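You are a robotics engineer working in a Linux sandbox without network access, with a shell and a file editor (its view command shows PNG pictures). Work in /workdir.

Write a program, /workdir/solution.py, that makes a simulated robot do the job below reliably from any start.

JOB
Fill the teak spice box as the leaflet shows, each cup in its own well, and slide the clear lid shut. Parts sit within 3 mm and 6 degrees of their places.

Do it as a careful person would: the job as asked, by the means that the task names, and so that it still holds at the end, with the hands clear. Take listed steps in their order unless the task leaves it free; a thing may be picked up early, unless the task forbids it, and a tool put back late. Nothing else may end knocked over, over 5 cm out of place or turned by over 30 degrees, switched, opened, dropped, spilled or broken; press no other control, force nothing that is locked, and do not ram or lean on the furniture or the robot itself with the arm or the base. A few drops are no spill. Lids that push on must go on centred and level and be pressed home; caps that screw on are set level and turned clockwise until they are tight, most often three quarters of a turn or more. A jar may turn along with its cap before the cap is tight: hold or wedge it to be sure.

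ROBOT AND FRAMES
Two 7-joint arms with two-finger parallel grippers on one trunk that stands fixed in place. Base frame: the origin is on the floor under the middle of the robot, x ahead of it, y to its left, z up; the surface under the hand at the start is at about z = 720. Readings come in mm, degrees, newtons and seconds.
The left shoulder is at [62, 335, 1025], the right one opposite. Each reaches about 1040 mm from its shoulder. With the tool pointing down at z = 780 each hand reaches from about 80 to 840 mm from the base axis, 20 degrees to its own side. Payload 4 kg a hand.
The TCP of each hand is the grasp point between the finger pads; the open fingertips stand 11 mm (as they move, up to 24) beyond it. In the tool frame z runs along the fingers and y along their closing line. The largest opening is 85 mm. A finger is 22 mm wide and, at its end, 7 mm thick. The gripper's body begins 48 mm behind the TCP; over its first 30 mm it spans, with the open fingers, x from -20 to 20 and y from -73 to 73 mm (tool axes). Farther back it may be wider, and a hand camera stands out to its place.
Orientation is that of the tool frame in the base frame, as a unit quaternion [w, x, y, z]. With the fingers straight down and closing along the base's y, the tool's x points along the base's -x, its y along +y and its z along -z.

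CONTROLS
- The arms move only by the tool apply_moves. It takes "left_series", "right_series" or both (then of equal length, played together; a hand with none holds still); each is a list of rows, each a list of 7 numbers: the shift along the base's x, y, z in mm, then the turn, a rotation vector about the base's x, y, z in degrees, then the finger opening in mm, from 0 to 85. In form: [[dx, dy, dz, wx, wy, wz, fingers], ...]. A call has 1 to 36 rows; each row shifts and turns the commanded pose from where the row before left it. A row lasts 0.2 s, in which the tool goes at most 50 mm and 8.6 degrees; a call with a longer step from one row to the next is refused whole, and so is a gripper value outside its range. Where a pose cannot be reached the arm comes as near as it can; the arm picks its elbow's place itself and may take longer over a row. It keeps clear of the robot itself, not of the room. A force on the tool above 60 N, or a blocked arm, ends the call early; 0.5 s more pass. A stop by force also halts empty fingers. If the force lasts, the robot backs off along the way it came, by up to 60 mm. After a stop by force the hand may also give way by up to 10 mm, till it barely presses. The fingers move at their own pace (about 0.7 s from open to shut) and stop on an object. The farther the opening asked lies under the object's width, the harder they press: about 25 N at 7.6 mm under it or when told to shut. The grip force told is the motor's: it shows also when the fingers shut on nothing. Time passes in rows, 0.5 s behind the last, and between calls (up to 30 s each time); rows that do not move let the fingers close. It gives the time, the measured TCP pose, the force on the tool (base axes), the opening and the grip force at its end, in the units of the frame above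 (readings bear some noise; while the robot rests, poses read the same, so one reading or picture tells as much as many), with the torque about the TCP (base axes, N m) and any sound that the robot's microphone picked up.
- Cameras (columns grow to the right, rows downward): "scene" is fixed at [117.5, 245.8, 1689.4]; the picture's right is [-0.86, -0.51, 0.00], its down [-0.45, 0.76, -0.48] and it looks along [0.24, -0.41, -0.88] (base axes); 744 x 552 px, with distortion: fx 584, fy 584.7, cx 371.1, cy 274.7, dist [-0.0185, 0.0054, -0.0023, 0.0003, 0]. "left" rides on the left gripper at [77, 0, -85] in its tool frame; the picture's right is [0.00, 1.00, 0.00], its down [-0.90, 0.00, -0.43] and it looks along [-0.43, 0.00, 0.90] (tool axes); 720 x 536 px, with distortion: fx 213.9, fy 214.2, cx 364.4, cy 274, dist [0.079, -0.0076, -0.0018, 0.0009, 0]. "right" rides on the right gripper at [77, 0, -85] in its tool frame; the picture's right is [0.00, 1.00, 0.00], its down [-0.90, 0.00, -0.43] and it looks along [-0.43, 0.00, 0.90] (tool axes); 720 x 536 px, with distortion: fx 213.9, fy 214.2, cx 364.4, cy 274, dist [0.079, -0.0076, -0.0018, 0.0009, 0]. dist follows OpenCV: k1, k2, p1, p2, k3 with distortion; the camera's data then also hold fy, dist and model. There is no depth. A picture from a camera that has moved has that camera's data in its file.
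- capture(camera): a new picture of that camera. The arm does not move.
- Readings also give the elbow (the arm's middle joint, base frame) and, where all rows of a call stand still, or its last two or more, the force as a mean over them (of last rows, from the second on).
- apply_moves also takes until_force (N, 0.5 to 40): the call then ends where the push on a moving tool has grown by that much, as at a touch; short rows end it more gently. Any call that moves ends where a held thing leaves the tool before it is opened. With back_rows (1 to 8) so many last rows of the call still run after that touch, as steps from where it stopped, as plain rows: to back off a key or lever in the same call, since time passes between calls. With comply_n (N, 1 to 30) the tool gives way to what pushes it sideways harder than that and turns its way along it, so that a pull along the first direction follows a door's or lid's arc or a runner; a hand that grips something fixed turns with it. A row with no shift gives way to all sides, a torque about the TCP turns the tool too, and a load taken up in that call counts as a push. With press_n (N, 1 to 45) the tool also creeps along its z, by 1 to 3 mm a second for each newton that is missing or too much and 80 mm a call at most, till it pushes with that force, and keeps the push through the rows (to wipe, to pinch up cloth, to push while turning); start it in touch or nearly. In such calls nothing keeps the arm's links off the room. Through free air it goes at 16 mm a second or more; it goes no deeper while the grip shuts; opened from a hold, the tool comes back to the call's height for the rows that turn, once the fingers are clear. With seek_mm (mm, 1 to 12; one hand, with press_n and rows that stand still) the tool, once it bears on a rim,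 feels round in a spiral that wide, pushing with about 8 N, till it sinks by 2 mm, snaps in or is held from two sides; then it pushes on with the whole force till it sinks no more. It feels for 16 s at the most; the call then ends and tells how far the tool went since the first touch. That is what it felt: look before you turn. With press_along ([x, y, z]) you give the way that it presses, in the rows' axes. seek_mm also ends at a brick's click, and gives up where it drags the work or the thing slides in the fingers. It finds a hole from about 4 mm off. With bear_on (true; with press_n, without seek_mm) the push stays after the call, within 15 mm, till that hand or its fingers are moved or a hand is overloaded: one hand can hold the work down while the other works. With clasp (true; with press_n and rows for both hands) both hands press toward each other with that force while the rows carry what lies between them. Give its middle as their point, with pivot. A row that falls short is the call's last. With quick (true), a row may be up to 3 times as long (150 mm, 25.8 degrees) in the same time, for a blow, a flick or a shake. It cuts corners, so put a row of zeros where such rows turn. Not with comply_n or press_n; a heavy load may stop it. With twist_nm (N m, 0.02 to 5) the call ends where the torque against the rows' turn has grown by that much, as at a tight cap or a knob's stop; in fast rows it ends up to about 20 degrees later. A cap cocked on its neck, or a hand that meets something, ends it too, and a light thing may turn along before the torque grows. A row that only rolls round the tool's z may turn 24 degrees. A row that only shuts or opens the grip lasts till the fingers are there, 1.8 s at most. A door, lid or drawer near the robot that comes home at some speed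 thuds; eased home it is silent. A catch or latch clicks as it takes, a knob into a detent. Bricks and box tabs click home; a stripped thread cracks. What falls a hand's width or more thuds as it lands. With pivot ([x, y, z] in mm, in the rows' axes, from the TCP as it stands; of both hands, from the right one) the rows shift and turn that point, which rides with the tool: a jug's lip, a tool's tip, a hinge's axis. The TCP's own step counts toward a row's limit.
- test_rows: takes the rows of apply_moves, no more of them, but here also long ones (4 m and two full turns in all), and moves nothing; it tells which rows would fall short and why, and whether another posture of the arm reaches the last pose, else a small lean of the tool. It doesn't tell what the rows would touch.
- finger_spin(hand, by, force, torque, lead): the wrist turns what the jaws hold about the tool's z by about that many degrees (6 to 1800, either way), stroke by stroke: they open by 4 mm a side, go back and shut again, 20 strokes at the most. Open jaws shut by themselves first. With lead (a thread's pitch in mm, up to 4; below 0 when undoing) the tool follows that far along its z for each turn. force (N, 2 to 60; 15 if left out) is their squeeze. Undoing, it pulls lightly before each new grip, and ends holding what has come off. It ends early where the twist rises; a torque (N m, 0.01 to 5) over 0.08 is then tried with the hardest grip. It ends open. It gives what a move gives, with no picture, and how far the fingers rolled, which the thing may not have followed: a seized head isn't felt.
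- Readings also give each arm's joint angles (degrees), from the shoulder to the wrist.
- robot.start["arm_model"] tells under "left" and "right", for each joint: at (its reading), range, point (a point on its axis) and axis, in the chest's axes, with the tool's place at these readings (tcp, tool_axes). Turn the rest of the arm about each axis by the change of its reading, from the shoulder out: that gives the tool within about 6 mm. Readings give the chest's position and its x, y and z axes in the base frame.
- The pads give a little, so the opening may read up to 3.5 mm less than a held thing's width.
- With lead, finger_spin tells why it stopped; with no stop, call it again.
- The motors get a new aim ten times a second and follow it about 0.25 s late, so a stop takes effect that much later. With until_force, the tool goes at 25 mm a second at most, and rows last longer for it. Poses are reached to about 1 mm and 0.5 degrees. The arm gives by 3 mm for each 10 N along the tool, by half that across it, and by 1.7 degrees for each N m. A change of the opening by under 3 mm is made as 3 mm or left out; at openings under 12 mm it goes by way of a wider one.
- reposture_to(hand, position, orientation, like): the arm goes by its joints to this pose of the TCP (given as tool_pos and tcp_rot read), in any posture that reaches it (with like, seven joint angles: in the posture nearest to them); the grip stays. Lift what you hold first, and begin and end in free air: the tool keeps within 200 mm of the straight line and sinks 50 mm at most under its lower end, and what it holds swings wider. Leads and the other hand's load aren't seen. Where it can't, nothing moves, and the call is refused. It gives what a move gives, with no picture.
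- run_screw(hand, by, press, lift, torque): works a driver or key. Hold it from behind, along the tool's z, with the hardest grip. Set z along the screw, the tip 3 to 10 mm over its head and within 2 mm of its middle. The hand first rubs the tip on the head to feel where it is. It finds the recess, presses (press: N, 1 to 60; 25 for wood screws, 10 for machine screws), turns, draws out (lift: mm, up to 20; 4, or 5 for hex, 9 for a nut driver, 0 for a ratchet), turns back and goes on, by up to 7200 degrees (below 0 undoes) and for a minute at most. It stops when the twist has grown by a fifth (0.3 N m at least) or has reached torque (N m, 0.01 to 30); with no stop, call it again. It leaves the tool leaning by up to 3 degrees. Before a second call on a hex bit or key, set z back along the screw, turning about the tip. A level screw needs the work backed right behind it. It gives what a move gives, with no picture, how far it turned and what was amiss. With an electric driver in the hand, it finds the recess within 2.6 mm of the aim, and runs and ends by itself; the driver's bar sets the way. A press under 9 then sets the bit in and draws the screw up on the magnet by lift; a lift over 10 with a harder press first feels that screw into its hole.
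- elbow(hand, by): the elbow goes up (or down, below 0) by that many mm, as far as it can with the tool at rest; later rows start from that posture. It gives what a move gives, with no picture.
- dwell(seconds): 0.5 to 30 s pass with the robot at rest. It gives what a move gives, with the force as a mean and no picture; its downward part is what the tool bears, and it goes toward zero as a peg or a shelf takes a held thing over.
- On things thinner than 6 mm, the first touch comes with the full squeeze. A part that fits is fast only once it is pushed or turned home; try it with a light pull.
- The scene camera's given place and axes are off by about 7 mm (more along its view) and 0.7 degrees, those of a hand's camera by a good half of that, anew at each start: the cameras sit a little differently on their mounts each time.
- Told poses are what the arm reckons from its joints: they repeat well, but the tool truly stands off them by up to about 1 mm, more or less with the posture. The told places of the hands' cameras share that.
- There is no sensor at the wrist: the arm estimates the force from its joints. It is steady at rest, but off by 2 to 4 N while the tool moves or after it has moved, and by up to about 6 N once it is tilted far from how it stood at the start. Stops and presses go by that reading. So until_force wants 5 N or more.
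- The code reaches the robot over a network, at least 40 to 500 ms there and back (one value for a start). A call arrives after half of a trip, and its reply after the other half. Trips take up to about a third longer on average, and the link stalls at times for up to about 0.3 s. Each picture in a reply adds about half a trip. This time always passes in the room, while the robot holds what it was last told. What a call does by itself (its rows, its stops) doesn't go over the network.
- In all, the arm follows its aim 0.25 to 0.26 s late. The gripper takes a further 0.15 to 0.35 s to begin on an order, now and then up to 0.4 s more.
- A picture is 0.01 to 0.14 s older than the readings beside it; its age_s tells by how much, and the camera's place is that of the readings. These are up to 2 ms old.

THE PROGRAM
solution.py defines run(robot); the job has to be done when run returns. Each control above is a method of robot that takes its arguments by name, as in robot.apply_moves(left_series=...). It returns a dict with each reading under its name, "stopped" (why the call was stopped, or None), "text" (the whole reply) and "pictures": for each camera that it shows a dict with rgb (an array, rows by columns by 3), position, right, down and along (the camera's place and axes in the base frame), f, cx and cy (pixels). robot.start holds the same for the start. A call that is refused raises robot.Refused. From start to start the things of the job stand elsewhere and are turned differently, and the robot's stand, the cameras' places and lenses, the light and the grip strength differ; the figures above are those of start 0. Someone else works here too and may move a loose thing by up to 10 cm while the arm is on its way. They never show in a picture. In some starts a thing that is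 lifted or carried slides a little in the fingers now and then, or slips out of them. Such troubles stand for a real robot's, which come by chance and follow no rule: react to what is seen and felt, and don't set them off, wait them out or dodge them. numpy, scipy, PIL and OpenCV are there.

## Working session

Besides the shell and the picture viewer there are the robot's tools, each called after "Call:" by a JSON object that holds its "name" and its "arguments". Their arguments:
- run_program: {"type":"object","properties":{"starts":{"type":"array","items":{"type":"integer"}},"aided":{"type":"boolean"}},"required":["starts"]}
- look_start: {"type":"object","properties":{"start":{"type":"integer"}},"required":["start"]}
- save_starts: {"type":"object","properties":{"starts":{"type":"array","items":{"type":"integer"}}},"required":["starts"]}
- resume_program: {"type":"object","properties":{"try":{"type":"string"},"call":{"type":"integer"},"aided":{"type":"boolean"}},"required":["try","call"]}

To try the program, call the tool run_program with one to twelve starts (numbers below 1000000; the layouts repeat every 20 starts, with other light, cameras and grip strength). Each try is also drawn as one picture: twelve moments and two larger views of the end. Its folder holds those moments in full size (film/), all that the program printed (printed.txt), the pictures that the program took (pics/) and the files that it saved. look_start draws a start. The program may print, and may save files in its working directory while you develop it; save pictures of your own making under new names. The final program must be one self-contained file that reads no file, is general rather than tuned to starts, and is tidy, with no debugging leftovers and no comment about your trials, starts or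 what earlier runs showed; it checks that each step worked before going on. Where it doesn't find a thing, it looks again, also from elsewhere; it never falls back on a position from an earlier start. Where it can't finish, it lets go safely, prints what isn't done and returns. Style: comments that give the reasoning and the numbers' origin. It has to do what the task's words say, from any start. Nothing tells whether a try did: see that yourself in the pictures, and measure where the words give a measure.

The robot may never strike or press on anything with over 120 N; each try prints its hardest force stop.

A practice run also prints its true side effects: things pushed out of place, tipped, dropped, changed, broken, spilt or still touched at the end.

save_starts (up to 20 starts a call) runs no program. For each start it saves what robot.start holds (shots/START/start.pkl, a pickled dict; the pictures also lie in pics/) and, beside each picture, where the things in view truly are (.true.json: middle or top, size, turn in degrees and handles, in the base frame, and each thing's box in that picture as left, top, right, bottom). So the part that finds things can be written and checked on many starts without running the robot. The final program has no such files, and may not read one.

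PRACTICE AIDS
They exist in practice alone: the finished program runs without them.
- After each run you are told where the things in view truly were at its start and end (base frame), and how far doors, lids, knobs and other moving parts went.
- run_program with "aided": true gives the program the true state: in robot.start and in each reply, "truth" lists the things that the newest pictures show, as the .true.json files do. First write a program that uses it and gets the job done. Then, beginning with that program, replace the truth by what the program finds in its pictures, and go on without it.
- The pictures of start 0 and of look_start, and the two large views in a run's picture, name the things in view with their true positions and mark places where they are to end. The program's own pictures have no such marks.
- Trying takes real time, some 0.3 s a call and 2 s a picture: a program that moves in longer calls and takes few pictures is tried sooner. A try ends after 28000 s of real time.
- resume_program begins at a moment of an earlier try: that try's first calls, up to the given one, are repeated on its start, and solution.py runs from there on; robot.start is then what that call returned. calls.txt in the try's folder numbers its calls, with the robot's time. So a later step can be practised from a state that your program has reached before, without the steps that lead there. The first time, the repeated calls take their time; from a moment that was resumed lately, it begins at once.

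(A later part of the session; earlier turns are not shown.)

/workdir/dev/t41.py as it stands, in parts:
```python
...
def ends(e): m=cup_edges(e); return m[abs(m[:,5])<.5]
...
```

View /workdir/runs/025_start208/film.png

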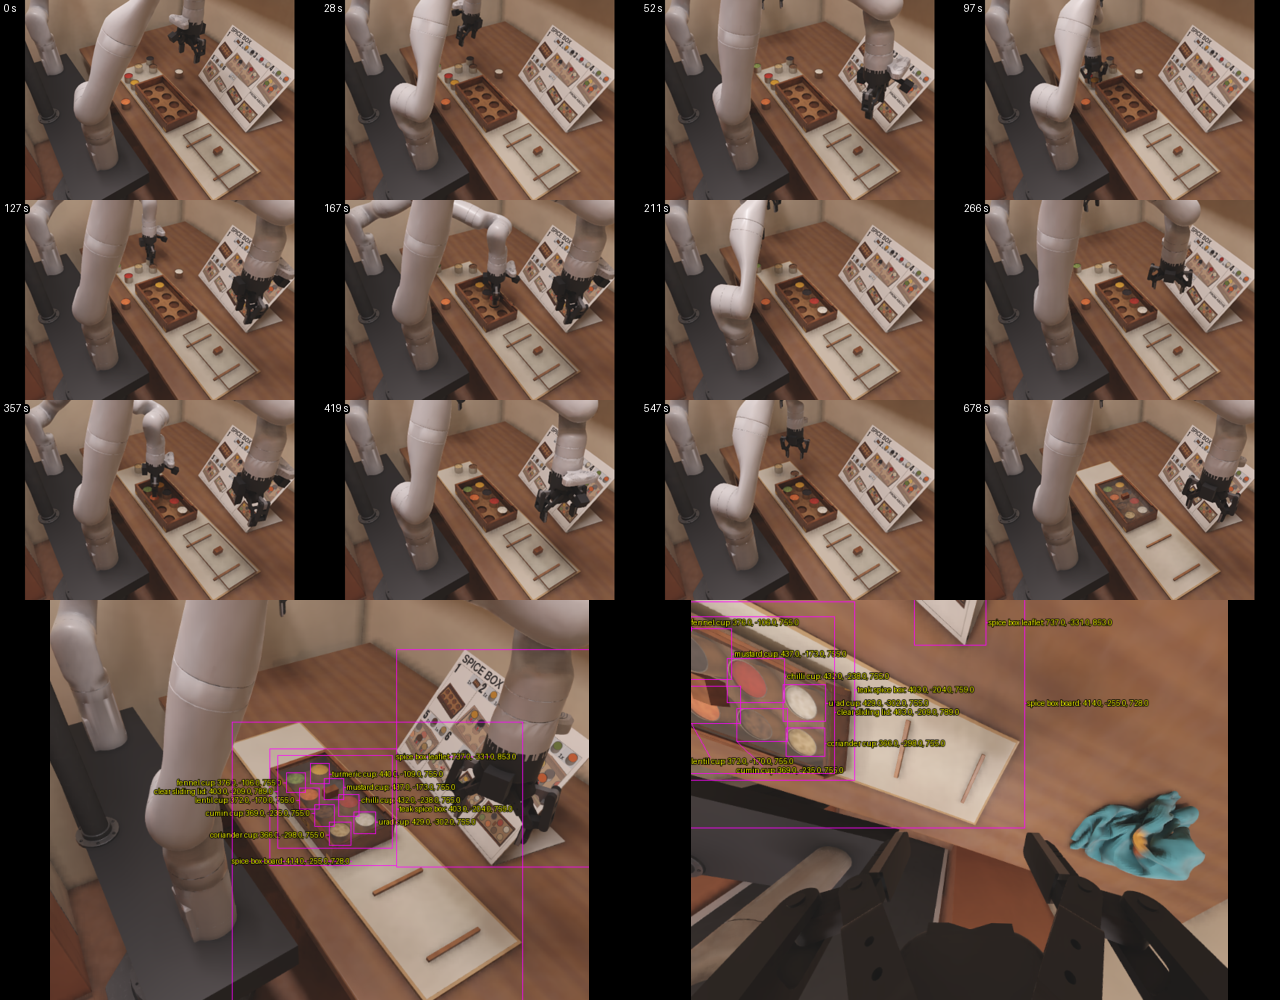

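```bash
cd /workdir; ls runs/025_start208 runs/025_start208/film; sed -n 520,1000p solution.py
```

```text
runs/025_start208:
calls.txt
film
film.png
pics
printed.txt
solution.py

runs/025_start208/film:
00_0s.png
01_28s.png
02_52s.png
03_97s.png
04_127s.png
05_167s.png
06_211s.png
07_266s.png
08_357s.png
09_419s.png
10_547s.png
11_678s.png
        offsets = np.arange(-reach - 1, reach + 1.1, 0.5)
        profile = sample(view.tone, pixels[:, None] + offsets[:, None] * normals[:, None],
                         cv2.INTER_CUBIC)
        rise, offsets = profile[:, 2:] - profile[:, :-2], offsets[2:-2]
        strength = np.where(sense == 0, norm(rise, axis=2), sense * rise.sum(2) / np.sqrt(3))
        before, here, after = strength[:, :-2], strength[:, 1:-1], strength[:, 2:]
        # The strongest peak wins, with a bias toward the near ones; 0.03 is above the grain.
        merit = ((here > before) & (here >= after) & (here > 0.03)) * here
        pick = np.arange(len(model)), (merit * np.exp(-(offsets / reach) ** 2)).argmax(1)
        bend = np.minimum(before[pick] - 2 * here[pick] + after[pick], -1e-6)
        offset = offsets[pick[1]] + np.clip(0.5 * (before[pick] - after[pick]) / bend, -1, 1) * 0.5
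        in_sight = np.ones(len(model), bool)
        if blocks is not None:  # None is for the gripper itself, which nothing hides
            eye = place(inv(pose), view.eye)
            in_sight = view.shows(pixels) & ~behind_blocks(model[:, :3], eye, blocks)
        keep = in_sight & (merit[pick] > 0)
        self.view, self.points, self.normals = view, model[keep, :3], normals[keep]
        self.pixels = (pixels + offset[:, None] * normals)[keep]
        self.in_sight, self.close = in_sight.sum(), (keep & (abs(offset) < 0.8)).sum()

    def misfit(self, pose, camera=None):
        pixels = self.view.project(place(pose, self.points), camera)
        return ((pixels - self.pixels) * self.normals).sum(1)


def support(views, model, pose, blocks=()):
    """The share of the model's edges in sight that the views show in their places."""
    matches = [Match(view, model, pose, 3, blocks) for view in views]
    return sum(m.close for m in matches) / (sum(m.in_sight for m in matches) + 10)


def solve(misfits, spread):
    """Robust least squares from zero; spread is how far each unknown is expected to go."""
    def residuals(x):
        off = np.concatenate(misfits(x * spread)) / 0.6  # Cauchy's loss: a pixel off counts little
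        return np.concatenate([np.sign(off) * np.sqrt(np.log1p(off * off)), x])

    spread = np.array(spread, float)
    return least_squares(residuals, np.zeros(len(spread)), max_nfev=30).x * spread


LEVEL = (10, 10, 1, 0, 0, 5)  # the spread of a thing that stands flat on a known surface


def fit(views, model, pose, spread=LEVEL, blocks=(), reaches=(6, 4, 3, 2, 2)):
    """Pull the model's pose onto the edges in the views."""
    for reach in reaches:
        matches = [Match(view, model, pose, reach, blocks) for view in views]
        pose = nudged(pose, solve(lambda x: [m.misfit(nudged(pose, x)) for m in matches], spread))
    return pose


def fit_held_cup(view, cup, foot_shows):
    """Between the flat pads a cup can only slide and pitch; mostly it slides along its axis.

    The rim alone tells that. The foot tells the rest, but a well below it looks much the same,
    so a fit far from where the cup should be has to be clearly the better one.
    """
    slid = np.array([cup @ shift(z=z) for z in np.arange(-16, 8, 0.5)])
    cup = slid[agreement([view], held_rim_edges, slid, 2).argmax()]
    if not foot_shows:
        return cup
    guesses = cup, search([view], held_cup_edges, cup, (2.5, 0.3, 2, 0, 6, 0))[0]
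    near, far = (fit([view], held_cup_edges, guess, (0.7, 0.3, 1, 0, 1.5, 0), reaches=(4, 3, 2, 2))
                 for guess in guesses)
    gain = support([view], held_cup_edges, far) - support([view], held_cup_edges, near)
    return far if gain > 0.1 else near


def calibrate(hand, views, box=None):
    """Find how the hand's camera really sits; gives the box's pose, fitted along with it.

    The finger pads alone fix the camera's place, which is off by up to 15 mm (30 pixels).
    The box, level and seen from several sides, then fixes its axes.
    """
    rough = box is None
    spread = [4, 4, 8] + [0.05 if rough else 1] * 3 + [10, 10, 3, 0, 0, 5]
    for reach in (32, 24, 12, 6, 3) if rough else (6, 4, 3, 2, 2):
        fingers = [Match(v, pad_edges(v.opening), v.tool, reach, None) for v in views]
        walls = [] if rough else [Match(v, box_edges(()), box, reach, BOX_BLOCKS) for v in views]

        def misfits(x):
            error = hand.mount_error + x[:6]
            return ([m.misfit(m.view.tool, nudged(m.view.told, error)) for m in fingers]
                    + [m.misfit(nudged(box, x[6:]), nudged(m.view.told, error)) for m in walls])

        change = solve(misfits, spread)
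        hand.mount_error = hand.mount_error + change[:6]
        box = None if rough else nudged(box, change[6:])
        for view in views:
            view.remount()
    return box


# ---------------------------------------------------------------------------- room to move

def block(pose, low, high, is_round=False):
    """A solid between two corners in the pose's frame: a cuboid, or the upright drum in it."""
    low, high = np.array(low, float), np.array(high, float)
    return pose @ shift(*(low + high) / 2), (high - low)[is_round:] / 2, is_round


def drum(pose, radius, low, high):
    return block(pose, (-radius, -radius, low), (radius, radius, high), True)


def gap(points, solids, enough=100.0):
    """The least distance from the points to the solids, up to enough; below 0 inside one."""
    least, low, high = enough, points.min(0), points.max(0)
    for pose, half, is_round in solids:
        middle = pose[:3, 3]
        if norm(np.clip(middle, low, high) - middle) - norm(half) < least:
            x, y, z = abs(pose[:3, :3].T @ (points - middle).T)
            over = np.array([np.hypot(x, y), z] if is_round else [x, y, z]) - half[:, None]
            distances = norm(np.maximum(over, 0), axis=0) + np.minimum(over.max(0), 0)
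            least = min(least, distances.min())
    return least


def swept(points, poses):
    return np.vstack([place(pose, points) for pose in poses])


def hand_points(opening):
    """The gripper, its camera, the wrist and the housing on it, as points in the tool frame."""
    camera = prism([(-23, -72), (23, -72), (23, -118), (-23, -118)], 27) + [82, 0, 0]
    housing = prism([(-52, -140), (52, -140), (52, -190), (-52, -190)], 25)[::2] + [65, 0, 0]
    wrist = [circle(0, 0, z, 48, 16)[:, :3] for z in range(-100, -360, -40)]
    return np.vstack([*gripper_parts(opening), camera, housing, *wrist])


CUP_POINTS = np.vstack([circle(0, 0, z, CUP_R, 20) for z in (0, -CUP_HIGH / 2, -CUP_HIGH)])[:, :3]
LID_POINTS = np.vstack([rectangle(LID_X * k, LID_Y * k, 0) for k in (1, 0.7, 0.35)])[:, :3]
BOX_POINTS = np.vstack([rectangle(BOX_X, BOX_Y, z) for z in range(4, 61, 8)])[:, :3]

# The robot's own deck and the columns that its arms and its mast stand on.
ROBOT_SOLIDS = [block(shift(), (-200, -450, 0), (160, 450, 745)),
                *(drum(shift(x, y), 60, 0, 1200) for x, y in ((62, 335), (62, -335), (-60, 0)))]


# ---------------------------------------------------------------------------- what is where

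WORK_AREA = (170, 740, -760, 460)  # the part of the table that the arms reach
SEEN = 0.36  # a thing's edges agree with its model by 0.45 to 0.7, chance ones by under 0.3


class Scene:
    """Where the things were last seen."""

    def __init__(self):
        self.board = self.leaflet = self.box = self.lid = None
        self.cups = {}    # the loose cups
        self.filled = []  # the wells that hold their cups
        self.first_views, self.first_cups = [], []  # how things looked before any could fall

    def well(self, name):
        """The pose of a cup that stands on the floor of its well."""
        return self.box @ shift(*WELLS[name], FLOOR_Z + CUP_HIGH)

    def waiting(self):
        """The cups that are not yet in their wells, in the leaflet's order."""
        return [name for name in WELLS if name not in self.filled]

    def off_board(self, position):
        """How far beyond the board's edge a place is."""
        return max(abs(place(inv(self.board), position))[:2] - [BOARD_X, BOARD_Y])

    def ground(self, position):
        return TABLE_Z if self.off_board(position) > 0 else BOARD_Z

    def solids(self, *without):
        parts = {
            "robot": ROBOT_SOLIDS,
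            "ground": [block(shift(), (160, -1500, 0), (1500, 1500, TABLE_Z)),
                       block(self.board, (-BOARD_X, -BOARD_Y, -50), (BOARD_X, BOARD_Y, 0))],
            "sticks": [block(self.board, (x - 4, -58, 0), (x + 4, 58, 8)) for x in STICKS_X],
            "leaflet": [block(self.leaflet @ LEAFLET_FACE, (-LEAFLET_X - 5, -5, -200),
                              (LEAFLET_X + 5, 200, LEAFLET_HIGH + 5))],
            "box": [block(self.box, *corners) for corners in BOX_BLOCKS]}
        if self.lid is not None:
            parts["lid"] = [block(self.lid, (-LID_X, -LID_Y, 0), (LID_X, LID_Y, LID_THICK)),
                            block(self.lid, (-KNOB_X, -KNOB_Y, 0), (KNOB_X, KNOB_Y, KNOB_TOP))]
        for name, cup in [*self.cups.items(), *((name, self.well(name)) for name in self.filled)]:
            parts[name] = [drum(cup, CUP_R, -CUP_HIGH, 0)]
        return [solid for name in parts if name not in without for solid in parts[name]]

    def find_box(self, views):
        model = box_edges(self.filled)
        guesses = sweep(views, model, BOARD_Z, WORK_AREA, 4, np.arange(0, 360, 2.5))
        box, score = best_of(views, model, guesses, (3, 3, 0, 0, 0, 1.5))
        if score < SEEN - 0.1:  # the walls hide a good part of the inner edges
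            raise Setback("the box is not to be seen")
        self.box = max((box, box @ turn(z=180)),
                       key=lambda pose: score_of(views, BOX_ENDS, pose))

    def refit_box(self, views, held_cup=None, least=0.45):
        """Measure the box again where it stood. It shows over half of its edges in sight, so it
        has gone from there if less than the least share of them is found."""
        rims = [(*WELLS[name], FLOOR_Z + CUP_HIGH) for name in self.filled]
        if held_cup is not None:
            rims.append((inv(self.box) @ held_cup)[:3, 3])
        model, blocks = box_edges(self.filled), box_blocks(rims)
        before = shift(*self.box[:2, 3], BOARD_Z) @ turn(z=yaw_of(self.box))
        guesses = before, search(views, model, before, (4, 4, 0, 0, 0, 1.5))[0]
        fits = [fit(views, model, guess, (5, 5, 0.3, 0, 0, 2), blocks) for guess in guesses]
        shares = [support(views, model, box, blocks) for box in fits]
        if max(shares) < least:
            raise Setback("the box is not where it was")
        self.box = fits[np.argmax(shares)]

    def find_board(self, views):
        # It lies across the table, with its sticks at the right, where the lid is.
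        guesses = sweep(views, BOARD_EDGES, BOARD_Z, WORK_AREA, 5, np.arange(-135, -45, 1.0), 3)
        board, score = best_of(views, BOARD_EDGES, guesses, (6, 3, 0, 0, 0, 0.5))
        if score < SEEN / 2:  # the box and the cups hide a good part of its border
            raise Setback("the board is not to be seen")
        self.board = fit(views, BOARD_EDGES, board, (5, 5, 0, 0, 0, 1))

    def find_leaflet(self, views):
        # It stands behind the work and faces the robot.
        guesses = sweep(views, LEAFLET_FOOT, TABLE_Z, (520, 900, -600, 300), 4,
                        np.arange(-135, -45, 1.5), 10)
        leaflet, score = best_of(views, LEAFLET_EDGES, guesses, (30, 3, 0, 0, 0, 1))
        if score > SEEN + 0.05:  # the board's far edge passes for its foot with up to 0.39
            self.leaflet = leaflet
        elif self.leaflet is None:
            raise Setback("the leaflet is not to be seen")

    def find_lid(self, views):
        """Unless it is in its groove, it lies on the sticks, often with one end down on the table.
        A dropped one may also lie on the box, or lean on it."""
        self.lid = self.lid_in_groove(views)
        flat, leaning = (5, 5, 5, 3, 3, 2), (8, 8, 10, 15, 10, 3)
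        for height, spread in (5, flat), (BOX_TOP, flat), (BOX_TOP / 2, leaning):
            if self.lid is not None:
                break
            guesses = sweep(views, LID_FRAME, BOARD_Z + height, WORK_AREA, 4,
                            np.arange(0, 180, 2.5), 6)
            ends = [search(views, LID_EDGES, guess, spread) for guess in guesses]
            # The box's own edges look much like the lid's frame, so the knob has to show as well.
            scores = [min(score, score_of(views, knob_edges, lid) + 0.1) for lid, score in ends]
            if max(scores) > SEEN - 0.05:
                self.lid = ends[np.argmax(scores)][0]

    def lid_in_groove(self, views):
        """There its frame merges with the box's edges, so the knob has to tell its exact place."""
        run = [self.box @ shift(x, 0, SHELF_Z) for x in np.arange(0, LID_AT_LIPS, 2)]
        guess = max(run, key=lambda lid: sum(score_of(views, model, lid)
                                             for model in (knob_edges, LID_EDGES)))
        lid = fit(views, knob_edges, guess, (2, 0.5, 0.7, 0, 0, 0), reaches=(3, 2, 2))
        # A knob shows over 0.7 of its edges; other edges make up under 0.4 of one.
        return lid if support(views, knob_edges, lid) > 0.5 else None

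    def refit_lid(self, views, guess, spread=(3, 3, 3, 2, 2, 1)):
        lid, score = search(views, LID_EDGES, guess, spread)
        lid = fit(views, LID_EDGES, lid, spread)
        if score < SEEN:
            raise Setback("the lid is not where it should be")
        return lid

    def lid_travel(self):
        """How far the lid has yet to go in its groove; None if it is not in there."""
        if self.lid is None:
            return None
        lid = inv(self.box) @ self.lid
        x, y, z = lid[:3, 3]
        in_line = abs(y) < 4 and abs(z - SHELF_Z) < 5 and abs(wrapped(yaw_of(lid), 180)) < 4
        return x - LID_SHUT if in_line and -5 < x < LID_AT_LIPS else None

    def is_shut(self):
        return self.lid_travel() is not None and self.lid_travel() < 2

    def white(self, view):
        """The tone of the board's face in this view: the lighter half of what shows there."""
        spots = np.mgrid[-395:400:10, -95:100:10, 0:1].reshape(3, -1).T
        pixels = view.project(place(self.board, spots))
        eye, spots = place(inv(self.box), view.eye), place(inv(self.box) @ self.board, spots)
        tones = sample(view.tone, pixels)
        tones = tones[view.shows(pixels) & ~behind_blocks(spots + 3 * UP, eye, BOX_BLOCKS)]
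        if len(tones) < 40:
            return None
        return np.median(tones[tones[:, 2] >= np.median(tones[:, 2])], axis=0)

    def colour_gaps(self, views, cup):
        """How far the colour in the cup is from each spice's.

        Light and shade move a colour by about 1 on this scale; two spices differ by 3 or more.
        """
        spice = place(cup, np.vstack([circle(0, 0, -2.5, r, 16)[:, :3] for r in (5, 10, 14)]))
        tones = []
        for view in self.views_onto(views, cup):
            pixels, white = view.project(spice), self.white(view)
            steep = angle(cup[:3, 2], view.eye - cup[:3, 3]) < 65
            if steep and white is not None and view.shows(pixels).all():
                tones.append(np.median(sample(view.tone, pixels), axis=0) - white)
        if not tones:
            return np.full(len(COLOURS), np.inf)
        red, green, blue = np.median(tones, axis=0)
        known = np.array([*COLOURS.values()])
        scale = np.array([0.15, 0.04, 0.04]) + 0.15 * abs(known)
        return norm(([(red + green + blue) / 3, red - green, green - blue] - known) / scale, axis=1)

    def name_cups(self, views, cups):
        """Deal the spices out among the cups, each once. The surest cups come first."""
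        gaps = np.reshape([self.colour_gaps(views, cup) for cup in cups], (-1, len(COLOURS)))
        surplus = np.arange(len(cups))[:, None] >= len(COLOURS)
        pairs = list(zip(*linear_sum_assignment(np.minimum(gaps + 1.5 * surplus, 4))))
        return {list(COLOURS)[j]: cups[i] for i, j in pairs if gaps[i, j] < 4}

    def views_onto(self, views, pose):
        """The views that look steeply enough onto a place to tell what is there."""
        position = pose[:3, 3]
        local = place(inv(self.box), [position])
        return [view for view in views
                if angle(UP, view.eye - position) < 55 and view.shows(view.project(position))
                and not behind_blocks(local, place(inv(self.box), view.eye), BOX_BLOCKS[1:])[0]]

    def could_be_cup(self, cup, others):
        """Wells and the leaflet's printed cups have round edges too, but no room for a body."""
        solids = [block(self.box, (-BOX_X, -BOX_Y, -50), (BOX_X, BOX_Y, FLOOR_Z)),
                  *self.solids("box", "lid", *WELLS)]
        return (all(norm(middle_of(cup) - middle_of(other)) > 30 for other in others)
                and gap(place(cup, CUP_POINTS), solids, 0) > -9)

    def in_well(self, name, cup):
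        """A cup that has not gone in stands 12 mm higher, or 5 mm and cocked by 22 degrees."""
        x, y, z = (inv(self.well(name)) @ cup)[:3, 3]
        return np.hypot(x, y) < 3.5 and abs(z) < 4 and angle(UP, cup[:3, 2]) < 8

    def shows_filled(self, views, name):
        """Whether a rim shows where that of a seated cup belongs, and no cocked one fits better."""
        well = self.well(name)
        views = self.views_onto(views, well)
        if not views:
            return False
        rim = CUP_LIP if name == "urad" else CUP_RIM  # no inner edge shows against a white spice
        cup, level = search(views, rim, well, (1.5, 1.5, 0.5, 0, 0, 0), (2, 1, 1, 1), 80)
        cocked = search(views, rim, well @ shift(z=5), (4, 4, 3, 15, 15, 0))[1]
        return level > max(SEEN, cocked - 0.13) and self.in_well(name, cup)

    def over_box(self, pose):
        return all(abs((inv(self.box) @ pose)[:2, 3]) < [BOX_X, BOX_Y])

    def refit_cup(self, views, cup, doubt):
        """Pictures tell a cup's place well, but its height and lean only to 5 mm and 10 degrees.

        So it is taken to rest on the table or the board wherever that fits. It is then level,
        unless it has its foot on the board's edge, which tips it by 11 to 28 degrees.
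        """
        middle = middle_of(cup)
        lean = wrapped(angle(UP, cup[:3, 2]), 90)
        height_doubt, lean_doubt = 1, 2
        if not self.over_box(cup):
            if abs(lean) < (7 if 0 < self.off_board(middle) < 30 else 14):
                cup, lean_doubt = tipped(cup, -lean * turn(z=heading(cup[:3, 2]))[:3, 1]), 0
            points = place(cup, CUP_POINTS)
            lowest = points[points[:, 2].argmin()]
            off_board = self.off_board(lowest if lean_doubt else middle)
            grounds = [TABLE_Z] * int(off_board > -4) + [BOARD_Z] * int(off_board < 4)
            sink = min(np.subtract(grounds, lowest[2]), key=abs)
            if abs(sink) < 7:
                cup, height_doubt = shift(z=sink) @ cup, 0
        # Search in a frame with a vertical z; a lying cup's direction is then its yaw.
        upright = shift(*cup[:3, 3])
        posture = inv(upright) @ cup
        spread = doubt, doubt, height_doubt, lean_doubt, lean_doubt, doubt * (abs(cup[2, 2]) < 0.7)
        return search(views, cup_edges, upright, spread, posture=posture)[0]

    def standing_cups(self, views):
        """Cups in the wells, and cups standing on the table, the board, the tray or seated ones."""
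        cups = [self.well(name) for name in WELLS if self.shows_filled(views, name)]
        ends = []
        for z in TABLE_Z, BOARD_Z, BOARD_Z + TRAY_Z - 3, BOARD_Z + FLOOR_Z + CUP_HIGH:
            for guess in sweep(views, CUP_RIM, z + CUP_HIGH, WORK_AREA, 2, count=24):
                near = self.views_onto(views, guess)
                known = cups + [cup for cup, score in ends if score > SEEN + 0.1]
                if len(near) > 1 and all(apart(guess, cup) > 12 for cup in known):
                    ends.append(search(near, cup_edges, guess, (4, 4, 4, 12, 12, 0)))
        for cup, score in sorted(ends, key=BY_SCORE, reverse=True):
            if score > SEEN and cup[2, 2] > 0.7 and self.could_be_cup(cup, cups):
                cups.append(cup)
        return cups

    def as_fallen(self, views, cup):
        """The true pose of a cup that only seems to stand; None if it does stand.

        A lying one can pass for a leaning one, but then the lying model fits about as well, which
        it misses by 0.14 or more if the cup stands. One that is upside down has the same outline.
        """
        gap_to_spice, spice = min(zip(self.colour_gaps(views, cup), COLOURS))
        untouched = not self.first_cups or any(apart(cup, first) < 5 for first in self.first_cups)
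        near = self.views_onto(views, cup)
        if untouched or spice not in DULL or any(self.in_well(name, cup) for name in self.filled):
            return None
        lying, score = lying_at(near, shift(*middle_of(cup) + UP * CUP_HIGH / 2), 30)
        standing = max(score_of(near, model, cup) for model in (cup_edges, CUP_RIM))
        if score > standing - np.interp(angle(UP, cup[:3, 2]), (15, 30), (0.05, 0.12)):
            return lying
        mouth, underside = (
            np.mean([search([view], model, cup, (1.5, 1.5, 1, 0, 0, 0), (2, 1, 0, 0), 60)[1]
                     for view in near]) for model in (mouth_edges, underside_edges))
        # On an underside its own model leads by 0.05 to 0.2; a poor colour counts as well.
        return cup @ UPSIDE_DOWN if underside - mouth + 0.06 * gap_to_spice > 0.1 else None

    def lying_cups(self, views, others):
        """Wherever a cup might be lying, on the table or in the box."""
        for z in np.array([TABLE_Z + 2, BOARD_Z + FLOOR_Z + 5]) + CUP_HIGH:
            for spot in sweep(views, LYING_CUP, z, WORK_AREA, 2.5, np.arange(0, 180, 15), 50):
                near = self.views_onto(views, spot)
                if len(near) > 1 and self.could_be_cup(spot @ ON_ITS_SIDE, others):
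                    yield lying_at(near, spot, 90)[0]

    def novelty(self, views, cup):
        """The steel mirrors what is round it, so a fallen cup's edges are no stronger than chance
        ones. But it rests on something, shows both ends and sides, and was not there at first."""
        now, before = (self.views_onto(these, shift(*middle_of(cup) + 15 * UP))
                       for these in (views, self.first_views))
        rests = self.over_box(cup) or gap(place(cup, CUP_POINTS), self.solids(*WELLS)) < 7
        has_sides = cup[2, 2] < -0.85 or score_of(now, cup_sides, cup) > 0.3
        if len(now) < 2 or not rests or not has_sides:
            return 0.0
        was_taken = any(norm(middle_of(cup) - middle_of(first)) < 35 for first in self.first_cups)
        at_first = 0.15 if was_taken else np.clip(score_of(before, cup_edges, cup), 0, 0.25)
        return score_of(now, cup_edges, cup) - at_first

    def find_cups(self, views):
        """A fallen cup hides its spice; it goes by a missing one's name till it stands again."""
        cups = [(cup, self.as_fallen(views, cup)) for cup in self.standing_cups(views)]
        found = self.name_cups(views, [cup for cup, fallen in cups if fallen is None])
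        missing = [name for name in WELLS if name not in found]
        if missing and self.first_cups:
            fallen = [fallen for _, fallen in cups if fallen is not None]
            fallen += self.lying_cups(views, found.values())
            ends = [(cup, self.novelty(views, cup)) for cup in fallen]
            for cup, score in sorted(ends, key=BY_SCORE, reverse=True):
                if missing and score > SEEN / 2 and self.could_be_cup(cup, found.values()):
                    found[missing.pop(0)] = self.refit_cup(self.views_onto(views, cup), cup, 2)
        self.filled = [name for name, cup in found.items() if self.in_well(name, cup)]
        self.cups = {name: cup for name, cup in found.items() if name not in self.filled}
        if not self.first_cups:
            self.first_views, self.first_cups = views, list(found.values())


# ---------------------------------------------------------------------------- the hands

SHUT, WIDE_OPEN = 0.0, 85.0
# mm a row (0.2 s): empty, with a load, and next to things
BRISK, LADEN, GENTLE = 45.0, 25.0, 5.0
TOUCH = 6.0  # N; the force reading wanders by up to 4 N while the tool moves
FIRM = 20.0  # N; over twice what it takes to slide the box

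# Where a hand waits while the other works. The left one stays inside its shoulder, as a wall
# stands close by on that side; both are far enough out to keep the upper arm off the vertical.
PARKING_Z = 1000.0
PARKING = {"left": (520, 280, PARKING_Z), "right": (420, -580, PARKING_Z)}
CLEAR_Z = BOARD_Z + 140  # from here up, the fingers pass over the box with a cup lying on it


class Hand:
    """One arm: its readings, the pose it was last told to take, and its camera."""

    def __init__(self, robot, side, readings):
        self.robot, self.side, self.readings = robot, side, readings
        arm = robot.start["arm_model"][side]
        joints = np.array(arm["point"])
        self.shoulder = joints[1] + robot.start["chest position"]
        self.wrist_back = norm(joints[5] - arm["tcp"])
        self.upper_arm, self.forearm = norm(joints[3] - joints[1]), norm(joints[5] - joints[3])
        self.stops = np.array(arm["range"])[:, 1]
        self.roll_sense = -np.sign(np.dot(arm["axis"][6], arm["tool_axes"][2]))
        self.aim, self.grip = self.pose, WIDE_OPEN
        self.mount_error = np.zeros(6)
        self.failures = []  # poses that it did not get to, or where a grasp went wrong
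        other = "left" if side == "right" else "right"
        self.other_parked = drum(shift(*PARKING[other]), 130, -30, 500)

    @property
    def pose(self):
        w, x, y, z = self.readings[self.side + "_tcp_rot"]
        pose = shift(*self.readings[self.side + "_tool_pos"])
        pose[:3, :3] = Rotation.from_quat([x, y, z, w]).as_matrix()
```

```bash
cd /workdir; cat > dev/ends.py <<'EOF'
# ends.py RUNPREFIX: the last picture that each try took itself, tiled
import sys,glob,cv2,numpy as np,os
tiles=[]
for d in sorted(glob.glob(f'/workdir/runs/{sys.argv[1]}_*')):
    im=cv2.imread(sorted(glob.glob(d+'/film/*.png'))[-1])
    im=cv2.resize(im,(560,416),interpolation=cv2.INTER_AREA)
    cv2.putText(im,os.path.basename(d),(5,20),0,0.6,(0,255,255),2)
    tiles.append(im)
while len(tiles)%3: tiles.append(0*tiles[0])
cv2.imwrite('/workdir/tmp/ends.png',np.vstack([np.hstack(tiles[i:i+3]) for i in range(0,len(tiles),3)]))
EOF
python3 dev/ends.py 025; ls runs/025_start207/pics | tail -6
```

```text
237_right.json
237_right.png
243_right.json
243_right.png
245_right.json
245_right.png
```

View /workdir/tmp/ends.png

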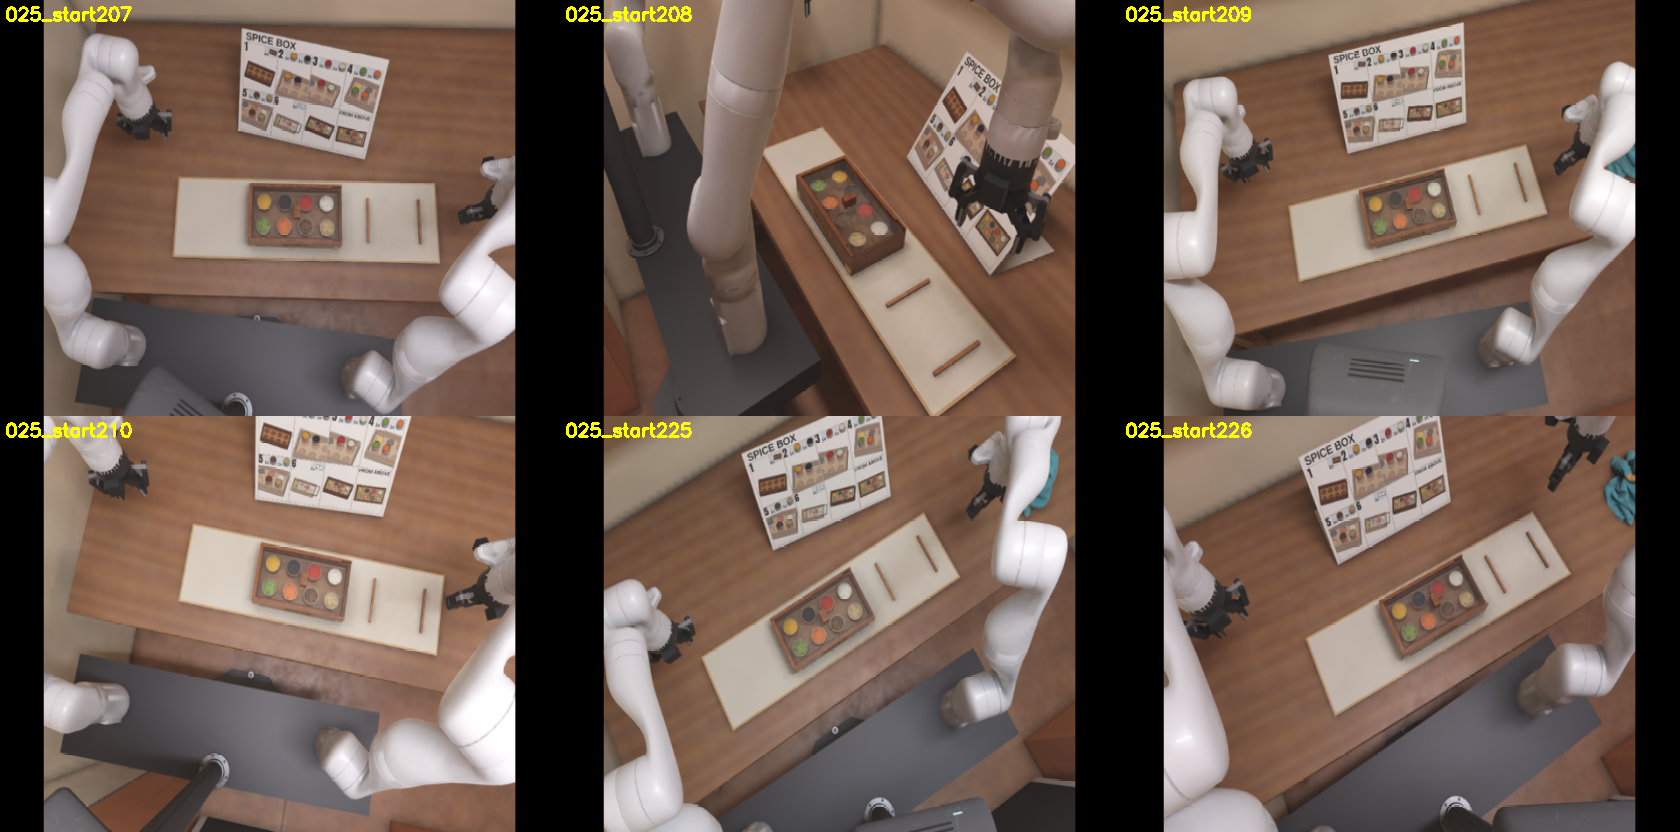

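```bash
cd /workdir; sed -n 1000,1400p solution.py
```

```text
        pose[:3, :3] = Rotation.from_quat([x, y, z, w]).as_matrix()
        return pose

    @property
    def opening(self):
        return self.readings[self.side + "_opening"]

    @property
    def force(self):
        return np.array(self.readings[self.side + "_ft_force"])

    @property
    def joints(self):
        return np.array(self.readings[self.side + "_joint angles"])

    def look(self):
        return View(self.robot.capture(camera=self.side)["pictures"][self.side], self)

    def wrist(self, pose):
        """From the shoulder to the wrist."""
        return pose[:3, 3] - self.wrist_back * pose[:3, 2] - self.shoulder

    def winding(self, pose):
        """The tool's yaw from the arm's own direction; the last joint's stops are at 0 and 360."""
        upright = turn(*-lean_to(-pose[:3, 2])) @ pose @ POINTING_DOWN
        return (yaw_of(upright) - heading(self.wrist(pose))) % 360

    def wound(self, position, winding, pitch=0.0):
        return tool_pose(position, heading(np.asarray(position) - self.shoulder) + winding, pitch)

    def reaches(self, pose):
        """Whether the arm takes this pose with its elbow up and every joint clear of its stops."""
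        wrist, upper, fore = self.wrist(pose), self.upper_arm, self.forearm
        # Nearer than this the hand would crowd its own arm; 20 mm short of the stretched arm
        # leaves the elbow bent by 27 degrees.
        nearest = min(norm(wrist[:2]), norm(pose[:2, 3] - self.shoulder[:2]))
        if nearest < 200 or not 290 < norm(wrist) < upper + fore - 20:
            return False
        cosine = (fore ** 2 + wrist @ wrist - upper ** 2) / (2 * fore * norm(wrist))
        forearm = turn(z=heading(wrist)) @ turn(y=angle(UP, wrist) + np.degrees(np.arccos(cosine)))
        tool = inv(forearm) @ pose
        fifth, sixth, seventh = heading(tool[:3, 2]), angle(UP, tool[:3, 2]), heading(tool[2])
        # A wrist that is bent the other way has turned over, and does not come back from that.
        return (abs(fifth) < 75 and sixth < self.stops[5] - 5
                and abs(seventh) < self.stops[6] - 20 and 30 <= self.winding(pose) <= 330)

    def misgivings(self, pose):
        """A cost for being at or under a pose that has failed, so that the next plan differs."""
        return sum(2 + 6 * np.exp(-(norm(turn_between(pose, old)) / 25) ** 2)
                   for old in self.failures if norm((pose - old)[:2, 3]) < 20)

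    def course(self, start, goal, step):
        """Poses from start to goal, one for each row, never across the last joint's stops."""
        def state(pose, winding):
            lean = lean_to(-pose[:3, 2])
            return np.array([*pose[:3, 3], *lean[:2], heading(self.wrist(pose)) + winding])

        first, last = self.winding(start), self.winding(goal)
        if not 29 < first < 331:
            # Close to the stops only the joint's reading tells on which side of them it is.
            joint = 180 + self.roll_sense * self.joints[6]
            first = joint + wrapped(first - joint)
        if abs(first + wrapped(last - first) - 180) < 205:  # the elbow makes up for a little
            last = first + wrapped(last - first)
        a, b = state(start, first), state(goal, last)
        rows = int(max(norm(b[:3] - a[:3]) / step, norm(b[3:] - a[3:]) / 7.0)) + 1
        return [shift(*s[:3]) @ turn(*s[3:5]) @ turn(z=s[5]) @ POINTING_DOWN
                for s in np.linspace(a, b, rows + 1)[1:]]

    def route(self, goals, step):
        """A row at rest after each goal lets the arm, which lags by a row, catch up there."""
        legs = zip([self.aim, *goals], goals)
        return [pose for start, goal in legs for pose in self.course(start, goal, step) + [goal]
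                if not np.allclose(start, goal)]

    def play(self, poses, **options):
        """Run through the poses; gives the reason if the robot stopped short."""
        for first in range(0, len(poses), 36):
            aims = [self.aim, *poses[first:first + 36]]
            rows = [[*map(float, (*(b - a)[:3, 3], *turn_between(a, b), self.grip))]
                    for a, b in zip(aims, aims[1:])]
            try:
                reply = self.robot.apply_moves(**{self.side + "_series": rows}, **options)
            except self.robot.Refused as refusal:
                raise Setback(f"a move was refused: {refusal}") from refusal
            self.readings.update(reply)
            if reply["stopped"]:
                self.aim = self.pose  # after a stop, rows count from about where the tool got to
                return reply["stopped"]
            self.aim = aims[-1]
        return None

    def move(self, *goals, step=BRISK):
        """Go through free air; anything but arriving is a setback."""
        def is_off(mm):
            return apart(self.pose, goals[-1]) > mm or norm(turn_between(self.pose, goals[-1])) > mm

        stopped = self.play(self.route(goals, step))
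        if not stopped and is_off(1.2) and not is_off(15):
            # The arm's own scatter is smaller: a stop or a press has shifted what rows count from.
            self.aim = self.pose
            stopped = self.play(self.route(goals[-1:], step))
        if stopped:
            raise Setback(f"the {self.side} hand did not arrive: {stopped}")
        if is_off(4):
            self.aim = self.pose
            self.failures.append(goals[-1])
            raise Setback(f"the {self.side} hand fell short")

    def rise_to(self, z):
        if self.aim[2, 3] < z - 1:
            self.move(shift(z=z - self.aim[2, 3]) @ self.aim, step=LADEN)

    def feel(self, *goals, step=GENTLE, force=TOUCH):
        """Go slowly and stop at a touch; tells whether there was one."""
        return self.play(self.route(goals, step), until_force=force) is not None

        self.grip = opening
        self.play([self.aim])

    def raise_elbow(self):
        """Left to itself the elbow swings out a little with each move, toward joint stops and
        walls. The third joint tells by how much. A refusal only means that it can go no higher."""
        if abs(self.joints[2]) > 30:
            with contextlib.suppress(self.robot.Refused):
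                self.readings.update(self.robot.elbow(hand=self.side, by=200))

    def unwind(self):
        """Ease an arm off its joint stops: elbow up, and the tool up, upright and rolled back."""
        if (abs(self.joints) < self.stops - 4).all():
            return
        for _ in range(5):  # in parts, so that the elbow can follow
            self.raise_elbow()
            start = self.aim = self.pose
            lean, roll = lean_to(-start[:3, 2]), self.roll_sense * self.joints[6]
            rise = np.clip(PARKING_Z - start[2, 3], 0, 45) * UP
            self.play([shift(*share * rise) @ tipped(start, -0.4 * share * lean)
                       @ turn(z=0.2 * share * roll) for share in np.arange(1, 9) / 8])
        self.aim = self.pose


# ---------------------------------------------------------------------------- planning

# Openings: round a cup, round one in a tight place, off one in its well, round the knob.
ROUND_CUP, CLOSE_ROUND_CUP, OFF_CUP, ROUND_KNOB = 58.0, 52.0, 49.0, 44.0
LOOK_HEIGHT = 105.0  # over a grasp, for the first of the two looks at a thing
PAD_MIDDLE = 13.0    # beyond the TCP: the middle of the part of the pads that holds a thing

# pick: the cup's frame; hold: the tool's pose in it; spin: how the cup is turned at its goal.
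Carry = namedtuple("Carry", "cost hand opening pick hold spin")
BY_COST = itemgetter(0)

# Pitch, roll and shift of the hand on a cup. The square ones hold it well enough for a well.
SQUARE_GRASPS = [(pitch, 0, 0) for pitch in (0, -10, 10, -20, 20)]
ALL_GRASPS = [*itertools.product((0, -15, 15, -30, 30), (0, -9, 9, -18, 18), (0, -5, 5)),
              *((sense * pitch, 0, 0) for pitch in (45, 60, 75, 135) for sense in (-1, 1)),
              *itertools.product((-90, 90), (0, 90), (0, -5, 5))]  # rolled by 90: by its ends


def cup_hold(pitch, roll, aside):
    """The tool's pose in a cup's frame. The pads cover the top 18 mm, so that they end 6 mm
    over the tray when the cup is in its well; a leaning hand turns about their middle.
    Pitched, it takes the cup lower down; rolled, higher up, where it is not yet so wide."""
    depth = 9 + abs(pitch) / 10 - 7 * abs(np.sin(np.radians(2 * roll)))
    pads = shift(aside, 0, -depth) @ turn(x=roll) @ turn(y=-pitch) @ POINTING_DOWN
    return pads @ shift(z=-PAD_MIDDLE)


def backed_off(tool, far):
    """The tool drawn away as steeply as the fingers can go without pushing what is between."""
    closing = tool[:3, 1]
    way = UP - closing[2] * closing
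    return shift(*far * way / norm(way)) @ tool


def stances(hand, cup, hold, opening, solids, least=0.5):
    """The ways round a cup that the hand can stand in, each as a cost and the cup's frame."""
    points = hand_points(opening)
    for spin in range(0, 360, 15):
        frame = cup @ turn(z=spin)
        tool = frame @ hold
        steep = angle(UP, -tool[:3, 2]) < 62 and abs(angle(UP, tool[:3, 1]) - 90) < 32
        if steep and hand.reaches(tool) and hand.reaches(shift(z=LOOK_HEIGHT) @ tool):
            way_in = [backed_off(tool, far) for far in (0, 15, 35)]
            room = gap(swept(points, way_in), [*solids, hand.other_parked], 8)
            if room > least:
                strain = abs(hand.winding(tool) - 180) / 150
                yield 12 / (room - least + 0.5) + strain + hand.misgivings(tool), frame


def plan_carry(hands, cup, goal, grasps, solids, least=0.5):
    """The cheapest way for one hand to take the cup to the goal; None if there is none."""
    def price(option):  # a lean, a change of hands and a narrow opening each need a good reason
        grasp, hand, opening = option
        return np.abs(grasp).sum() / 5 + hands.index(hand) + (ROUND_CUP - opening) / 2

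    best, openings = None, (ROUND_CUP, CLOSE_ROUND_CUP, OFF_CUP - 1)
    for option in sorted(itertools.product(grasps, hands, openings), key=price):
        if best and best.cost < price(option) + 4:  # no two stances cost less than that
            break
        grasp, hand, opening = option
        hold, roll = cup_hold(*grasp), abs(grasp[1])
        opening += CUP_HIGH - 2 * CUP_R if roll == 90 else roll / 6
        picks = list(stances(hand, cup, hold, opening, solids, least))
        puts = list(stances(hand, goal, hold, OFF_CUP, solids)) if picks else []
        for (pick_cost, pick), (put_cost, put) in itertools.product(picks, puts):
            swing = abs(hand.winding(put @ hold) - hand.winding(pick @ hold))
            cost = price(option) + pick_cost + put_cost + swing / 150
            if best is None or cost < best.cost:
                best = Carry(cost, hand, opening, pick, hold, inv(goal) @ put)
    return best


def plan_relay(scene, hands, name):
    """A carry to a free spot that helps with a cup which can't go to its well directly.

    One carry turns a cup by a quarter at most, and in a tight place not at all; it is then laid
    so that a second carry can stand it up. If no hand gets at the cup, a neighbour goes instead,
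    and at the last a finger may rub on what is beside it. Gives the name of the cup to be moved,
    the carry and its goal.
    """
    distances = {other: apart(cup, scene.cups[name]) for other, cup in scene.cups.items()}
    nearby = sorted((other for other in distances if distances[other] < 90), key=distances.get)
    for least, other in itertools.product((0.5, -1.3), nearby):
        cup, solids = scene.cups[other], scene.solids(other)
        spots = free_spots(scene, hands, other)[:20:5]
        tries = [(cup, spot, spot) for spot in spots if cup[2, 2] > -0.7]
        tries += [(cup, spot @ turn(z=yaw) @ ON_ITS_SIDE, spot)
                  for spot in spots for yaw in (135, -135, 90, -90, 180) if cup[2, 2] < 0.7]
        tries += [(cup @ UPSIDE_DOWN, spot, spot) for spot in spots if cup[2, 2] < -0.7]
        for start, goal, spot in tries:
            carry = plan_carry(hands, start, goal, ALL_GRASPS, solids, least)
            if carry and (goal is spot or plan_carry(hands, goal, spot, ALL_GRASPS, solids)):
                return other, carry, goal
    raise Setback(f"no hand can get at the {name}")


def free_spots(scene, hands, name):
    """Level places where both hands could get at the cup, the near and roomy ones first."""
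    solids, spots = scene.solids(name, "ground"), []
    for x, y in itertools.product(range(290, 600, 20), range(-500, 300, 20)):
        spot = shift(x, y, scene.ground((x, y, 0)) + CUP_HIGH)
        if (abs(scene.off_board(spot[:3, 3])) > CUP_R + 15
                and all(hand.reaches(hand.wound(spot[:3, 3] + 130 * UP, 180)) for hand in hands)):
            room = gap(place(spot, CUP_POINTS), solids, 70)
            if room > 15:
                spots.append((apart(spot, scene.cups[name]) - 5 * room, spot))
    return [spot for _, spot in sorted(spots, key=BY_COST)]


def lid_hold(side, pitch=0):
    """The tool's pose in the lid's frame. The fingers close along the lid, so that they push it
    squarely and the camera sees all of it; their tips end 3 mm over it."""
    return tool_pose((0, 0, KNOB_TOP - 5), 90 * side, pitch) @ shift(z=-PAD_MIDDLE)


def lid_holds(scene, hand, box, margin=10, pitches=(0,)):
    """The holds with which the hand can run the lid into a box that stands so."""
    run = [box @ shift(x, 0, SHELF_Z) for x in np.linspace(LID_SHUT, LID_AHEAD + margin, 6)]
    solids = scene.solids("ground", "sticks", "box", "lid", *WELLS)
    holds = []
    for hold in itertools.starmap(lid_hold, itertools.product((-1, 1), pitches)):
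        tools = [lid @ hold for lid in run]
        points = np.vstack([swept(LID_POINTS, run), swept(hand_points(ROUND_KNOB), tools)])
        unbroken = np.ptp([hand.winding(tool) for tool in tools]) < 120
        if unbroken and all(map(hand.reaches, tools)) and gap(points, solids) > margin:
            holds.append(hold)
    return holds


def plan_lid_grasp(scene, hand):
    """The lid's frame and a hold with the wrist wound much as it will be at the box.

    The hand pitches only where it has to, as at a lid that lies close to its shoulder.
    """
    if scene.lid_travel() is None:
        holds, x = lid_holds(scene, hand, scene.box, pitches=(0, -12, 12, -24, 24)), LID_AHEAD
    else:
        holds, x = [lid_hold(side) for side in (-1, 1)], LID_SHUT
    goal, solids, options = scene.box @ shift(x, 0, SHELF_Z), scene.solids("lid"), []
    for hold, end in itertools.product(holds, (0, 180)):  # the lid goes in either way round
        lid = scene.lid @ turn(z=end)
        tool = lid @ hold
        if hand.reaches(tool) and gap(place(tool, hand_points(ROUND_KNOB)), solids) > 1:
            first, last = hand.winding(tool), hand.winding(goal @ hold)
            cost = abs(last - first) / 30 + abs(last - 180) / 90 + angle(UP, -hold[:3, 2]) / 4
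            options.append((cost + hand.misgivings(tool), lid, hold))
    if not options:
        raise Setback("the hand cannot get at the lid")
    return min(options, key=BY_COST)[1:]


def spanner(hand, box, goal, tips_z):
    """Tool poses that take the box to the goal, with the open fingers as a spanner.

    They straddle a long wall at 27 degrees, clear by 4 mm, and meet it after a
    turn of 6; the arm gives by 2 more. They then push sideways, which does not pry them apart.
    """
    by = wrapped(yaw_of(goal) - yaw_of(box))
    boxes = [shift(*share * (goal - box)[:2, 3]) @ box @ turn(z=share * by)
             for share in np.linspace(0, 1, int(abs(by) / 3) + 2)]
    options = []
    for wall, flip in itertools.product((-1, 1), (0, 180)):
        def astride(slant):
            along = -12 * wall * np.sign(by)  # takes the inner finger away from the lid's knob
            middle = (along, wall * (BOX_Y - WALL / 2), tips_z + fingertip(WIDE_OPEN))
            return tool_pose(middle, 90 + flip - np.sign(by) * slant)

        tools = [*(box @ astride(slant) for slant in (27, 24, 21)),
                 *(pose @ astride(19) for pose in boxes),
                 *(boxes[-1] @ astride(slant) for slant in (22, 25))]
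        windings = np.array([hand.winding(tool) for tool in tools])
        if all(map(hand.reaches, tools)):
            options.append((abs(windings - 180).max(), tools))
    return boxes, min(options, key=BY_COST)[1] if options else None


def plan_room(scene, hand):
    """The least turn of the box that gives the lid a free run."""
    solids, options = scene.solids("ground", "box", *WELLS), []
    for by, aside in itertools.product(range(-120, 121, 10), (0, 20, 40, -20)):
        goal = shift(y=aside) @ scene.box @ turn(z=by)
        if by and lid_holds(scene, hand, goal, 35):  # enough for a turn that ends 4 degrees off
            boxes, tools = spanner(hand, scene.box, goal, SHELF_Z)
            if tools:
                crowding = max(8 - gap(swept(BOX_POINTS, boxes[1:]), solids), 0)
                options.append((abs(by) + abs(aside) + 20 * crowding, goal))
    if not options:
        raise Setback("there is no room to run the lid in")
    return min(options, key=BY_COST)[1]


# ---------------------------------------------------------------------------- the job

class Job:
    def __init__(self, robot):
        readings = dict(robot.start)
        self.left, self.right = Hand(robot, "left", readings), Hand(robot, "right", readings)
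        self.hand = self.right  # the one at work
        self.load = None        # the name of what it holds ...
        self.hold = None        # ... and the tool's pose in that thing's frame
        self.scene = Scene()
        self.surveys = 0
        self.box_home = None    # where the box stood before it was turned for the lid

    # ------------------------------------------------------------------------ getting about

    @property
    def hands(self):
        return [self.hand, self.left if self.hand is self.right else self.right]

    def park(self, hand):
        if apart(hand.aim, shift(*PARKING[hand.side])) > 10:
            hand.rise_to(CLEAR_Z)
            hand.move(hand.wound(PARKING[hand.side], np.clip(hand.winding(hand.aim), 60, 300)))
            hand.raise_elbow()

    def call_on(self, hand):
        self.hand = hand
        self.park(self.hands[1])

    def travel(self, goal):
        """Up, across and down, no higher than it takes to pass everything by 12 mm.
        Where no height gives that much, as beside the robot's columns, any free way will do."""
        hand, solids = self.hand, self.scene.solids(self.load)
        points = hand_points(max(hand.opening, hand.grip))
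        if self.load:
            shape = LID_POINTS if self.load == "lid" else CUP_POINTS
            points = np.vstack([points, place(inv(self.hold), shape)])
        heights = min(hand.aim[2, 3], goal[2, 3]) + np.array([*range(0, 100, 10), 130, 170, 220])
        for z, room in [*((z, 12) for z in heights), *((z, 0) for z in heights[-3:])]:
            start, end = (shift(z=max(z - pose[2, 3], 0)) @ pose for pose in (hand.aim, goal))
            way = hand.course(start, end, 20)
            if all(gap(place(pose, points), solids, room + 1) > room for pose in way):
                return hand.move(start, end, goal, step=LADEN if self.load else BRISK)
        raise Setback(f"the {hand.side} hand has no free way")

    def holds(self, name):
        """The pads give by up to 3.5 mm, and a thing held aslant is up to 7 mm wider."""
        least, most = (2 * KNOB_X, 2 * KNOB_X) if name == "lid" else (CUP_HIGH, 2 * CUP_R)
        return least - 4.5 < self.hand.opening < most + 7

    def let_go(self, opening):
        self.load = None
        self.hand.set_grip(opening)
        self.hand.move(backed_off(self.hand.aim, 45), step=2 * GENTLE)

    # ------------------------------------------------------------------------ looking

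    def look_round(self):
        """Pictures that show each part of the table at least twice, each time from other places."""
        ahead, aside, turned = [(0, 0, 0), (20, -60, 50), (-20, -30, -35)][self.surveys % 3]
        self.surveys += 1
        tours = {self.left: [(420, 20, 930, 160), (450, 120, 950, 70), (420, 220, 980, 160),
                             (480, 280, 1000, 250)],
                 self.right: [(450, 10, 950, 250), (420, -130, 950, 150), (480, -230, 930, 80),
                              (430, -340, 950, 180), (450, -450, 960, 260), (430, -540, 980, 140)]}
        views = []
        for hand, tour in tours.items():
            self.call_on(hand)
```

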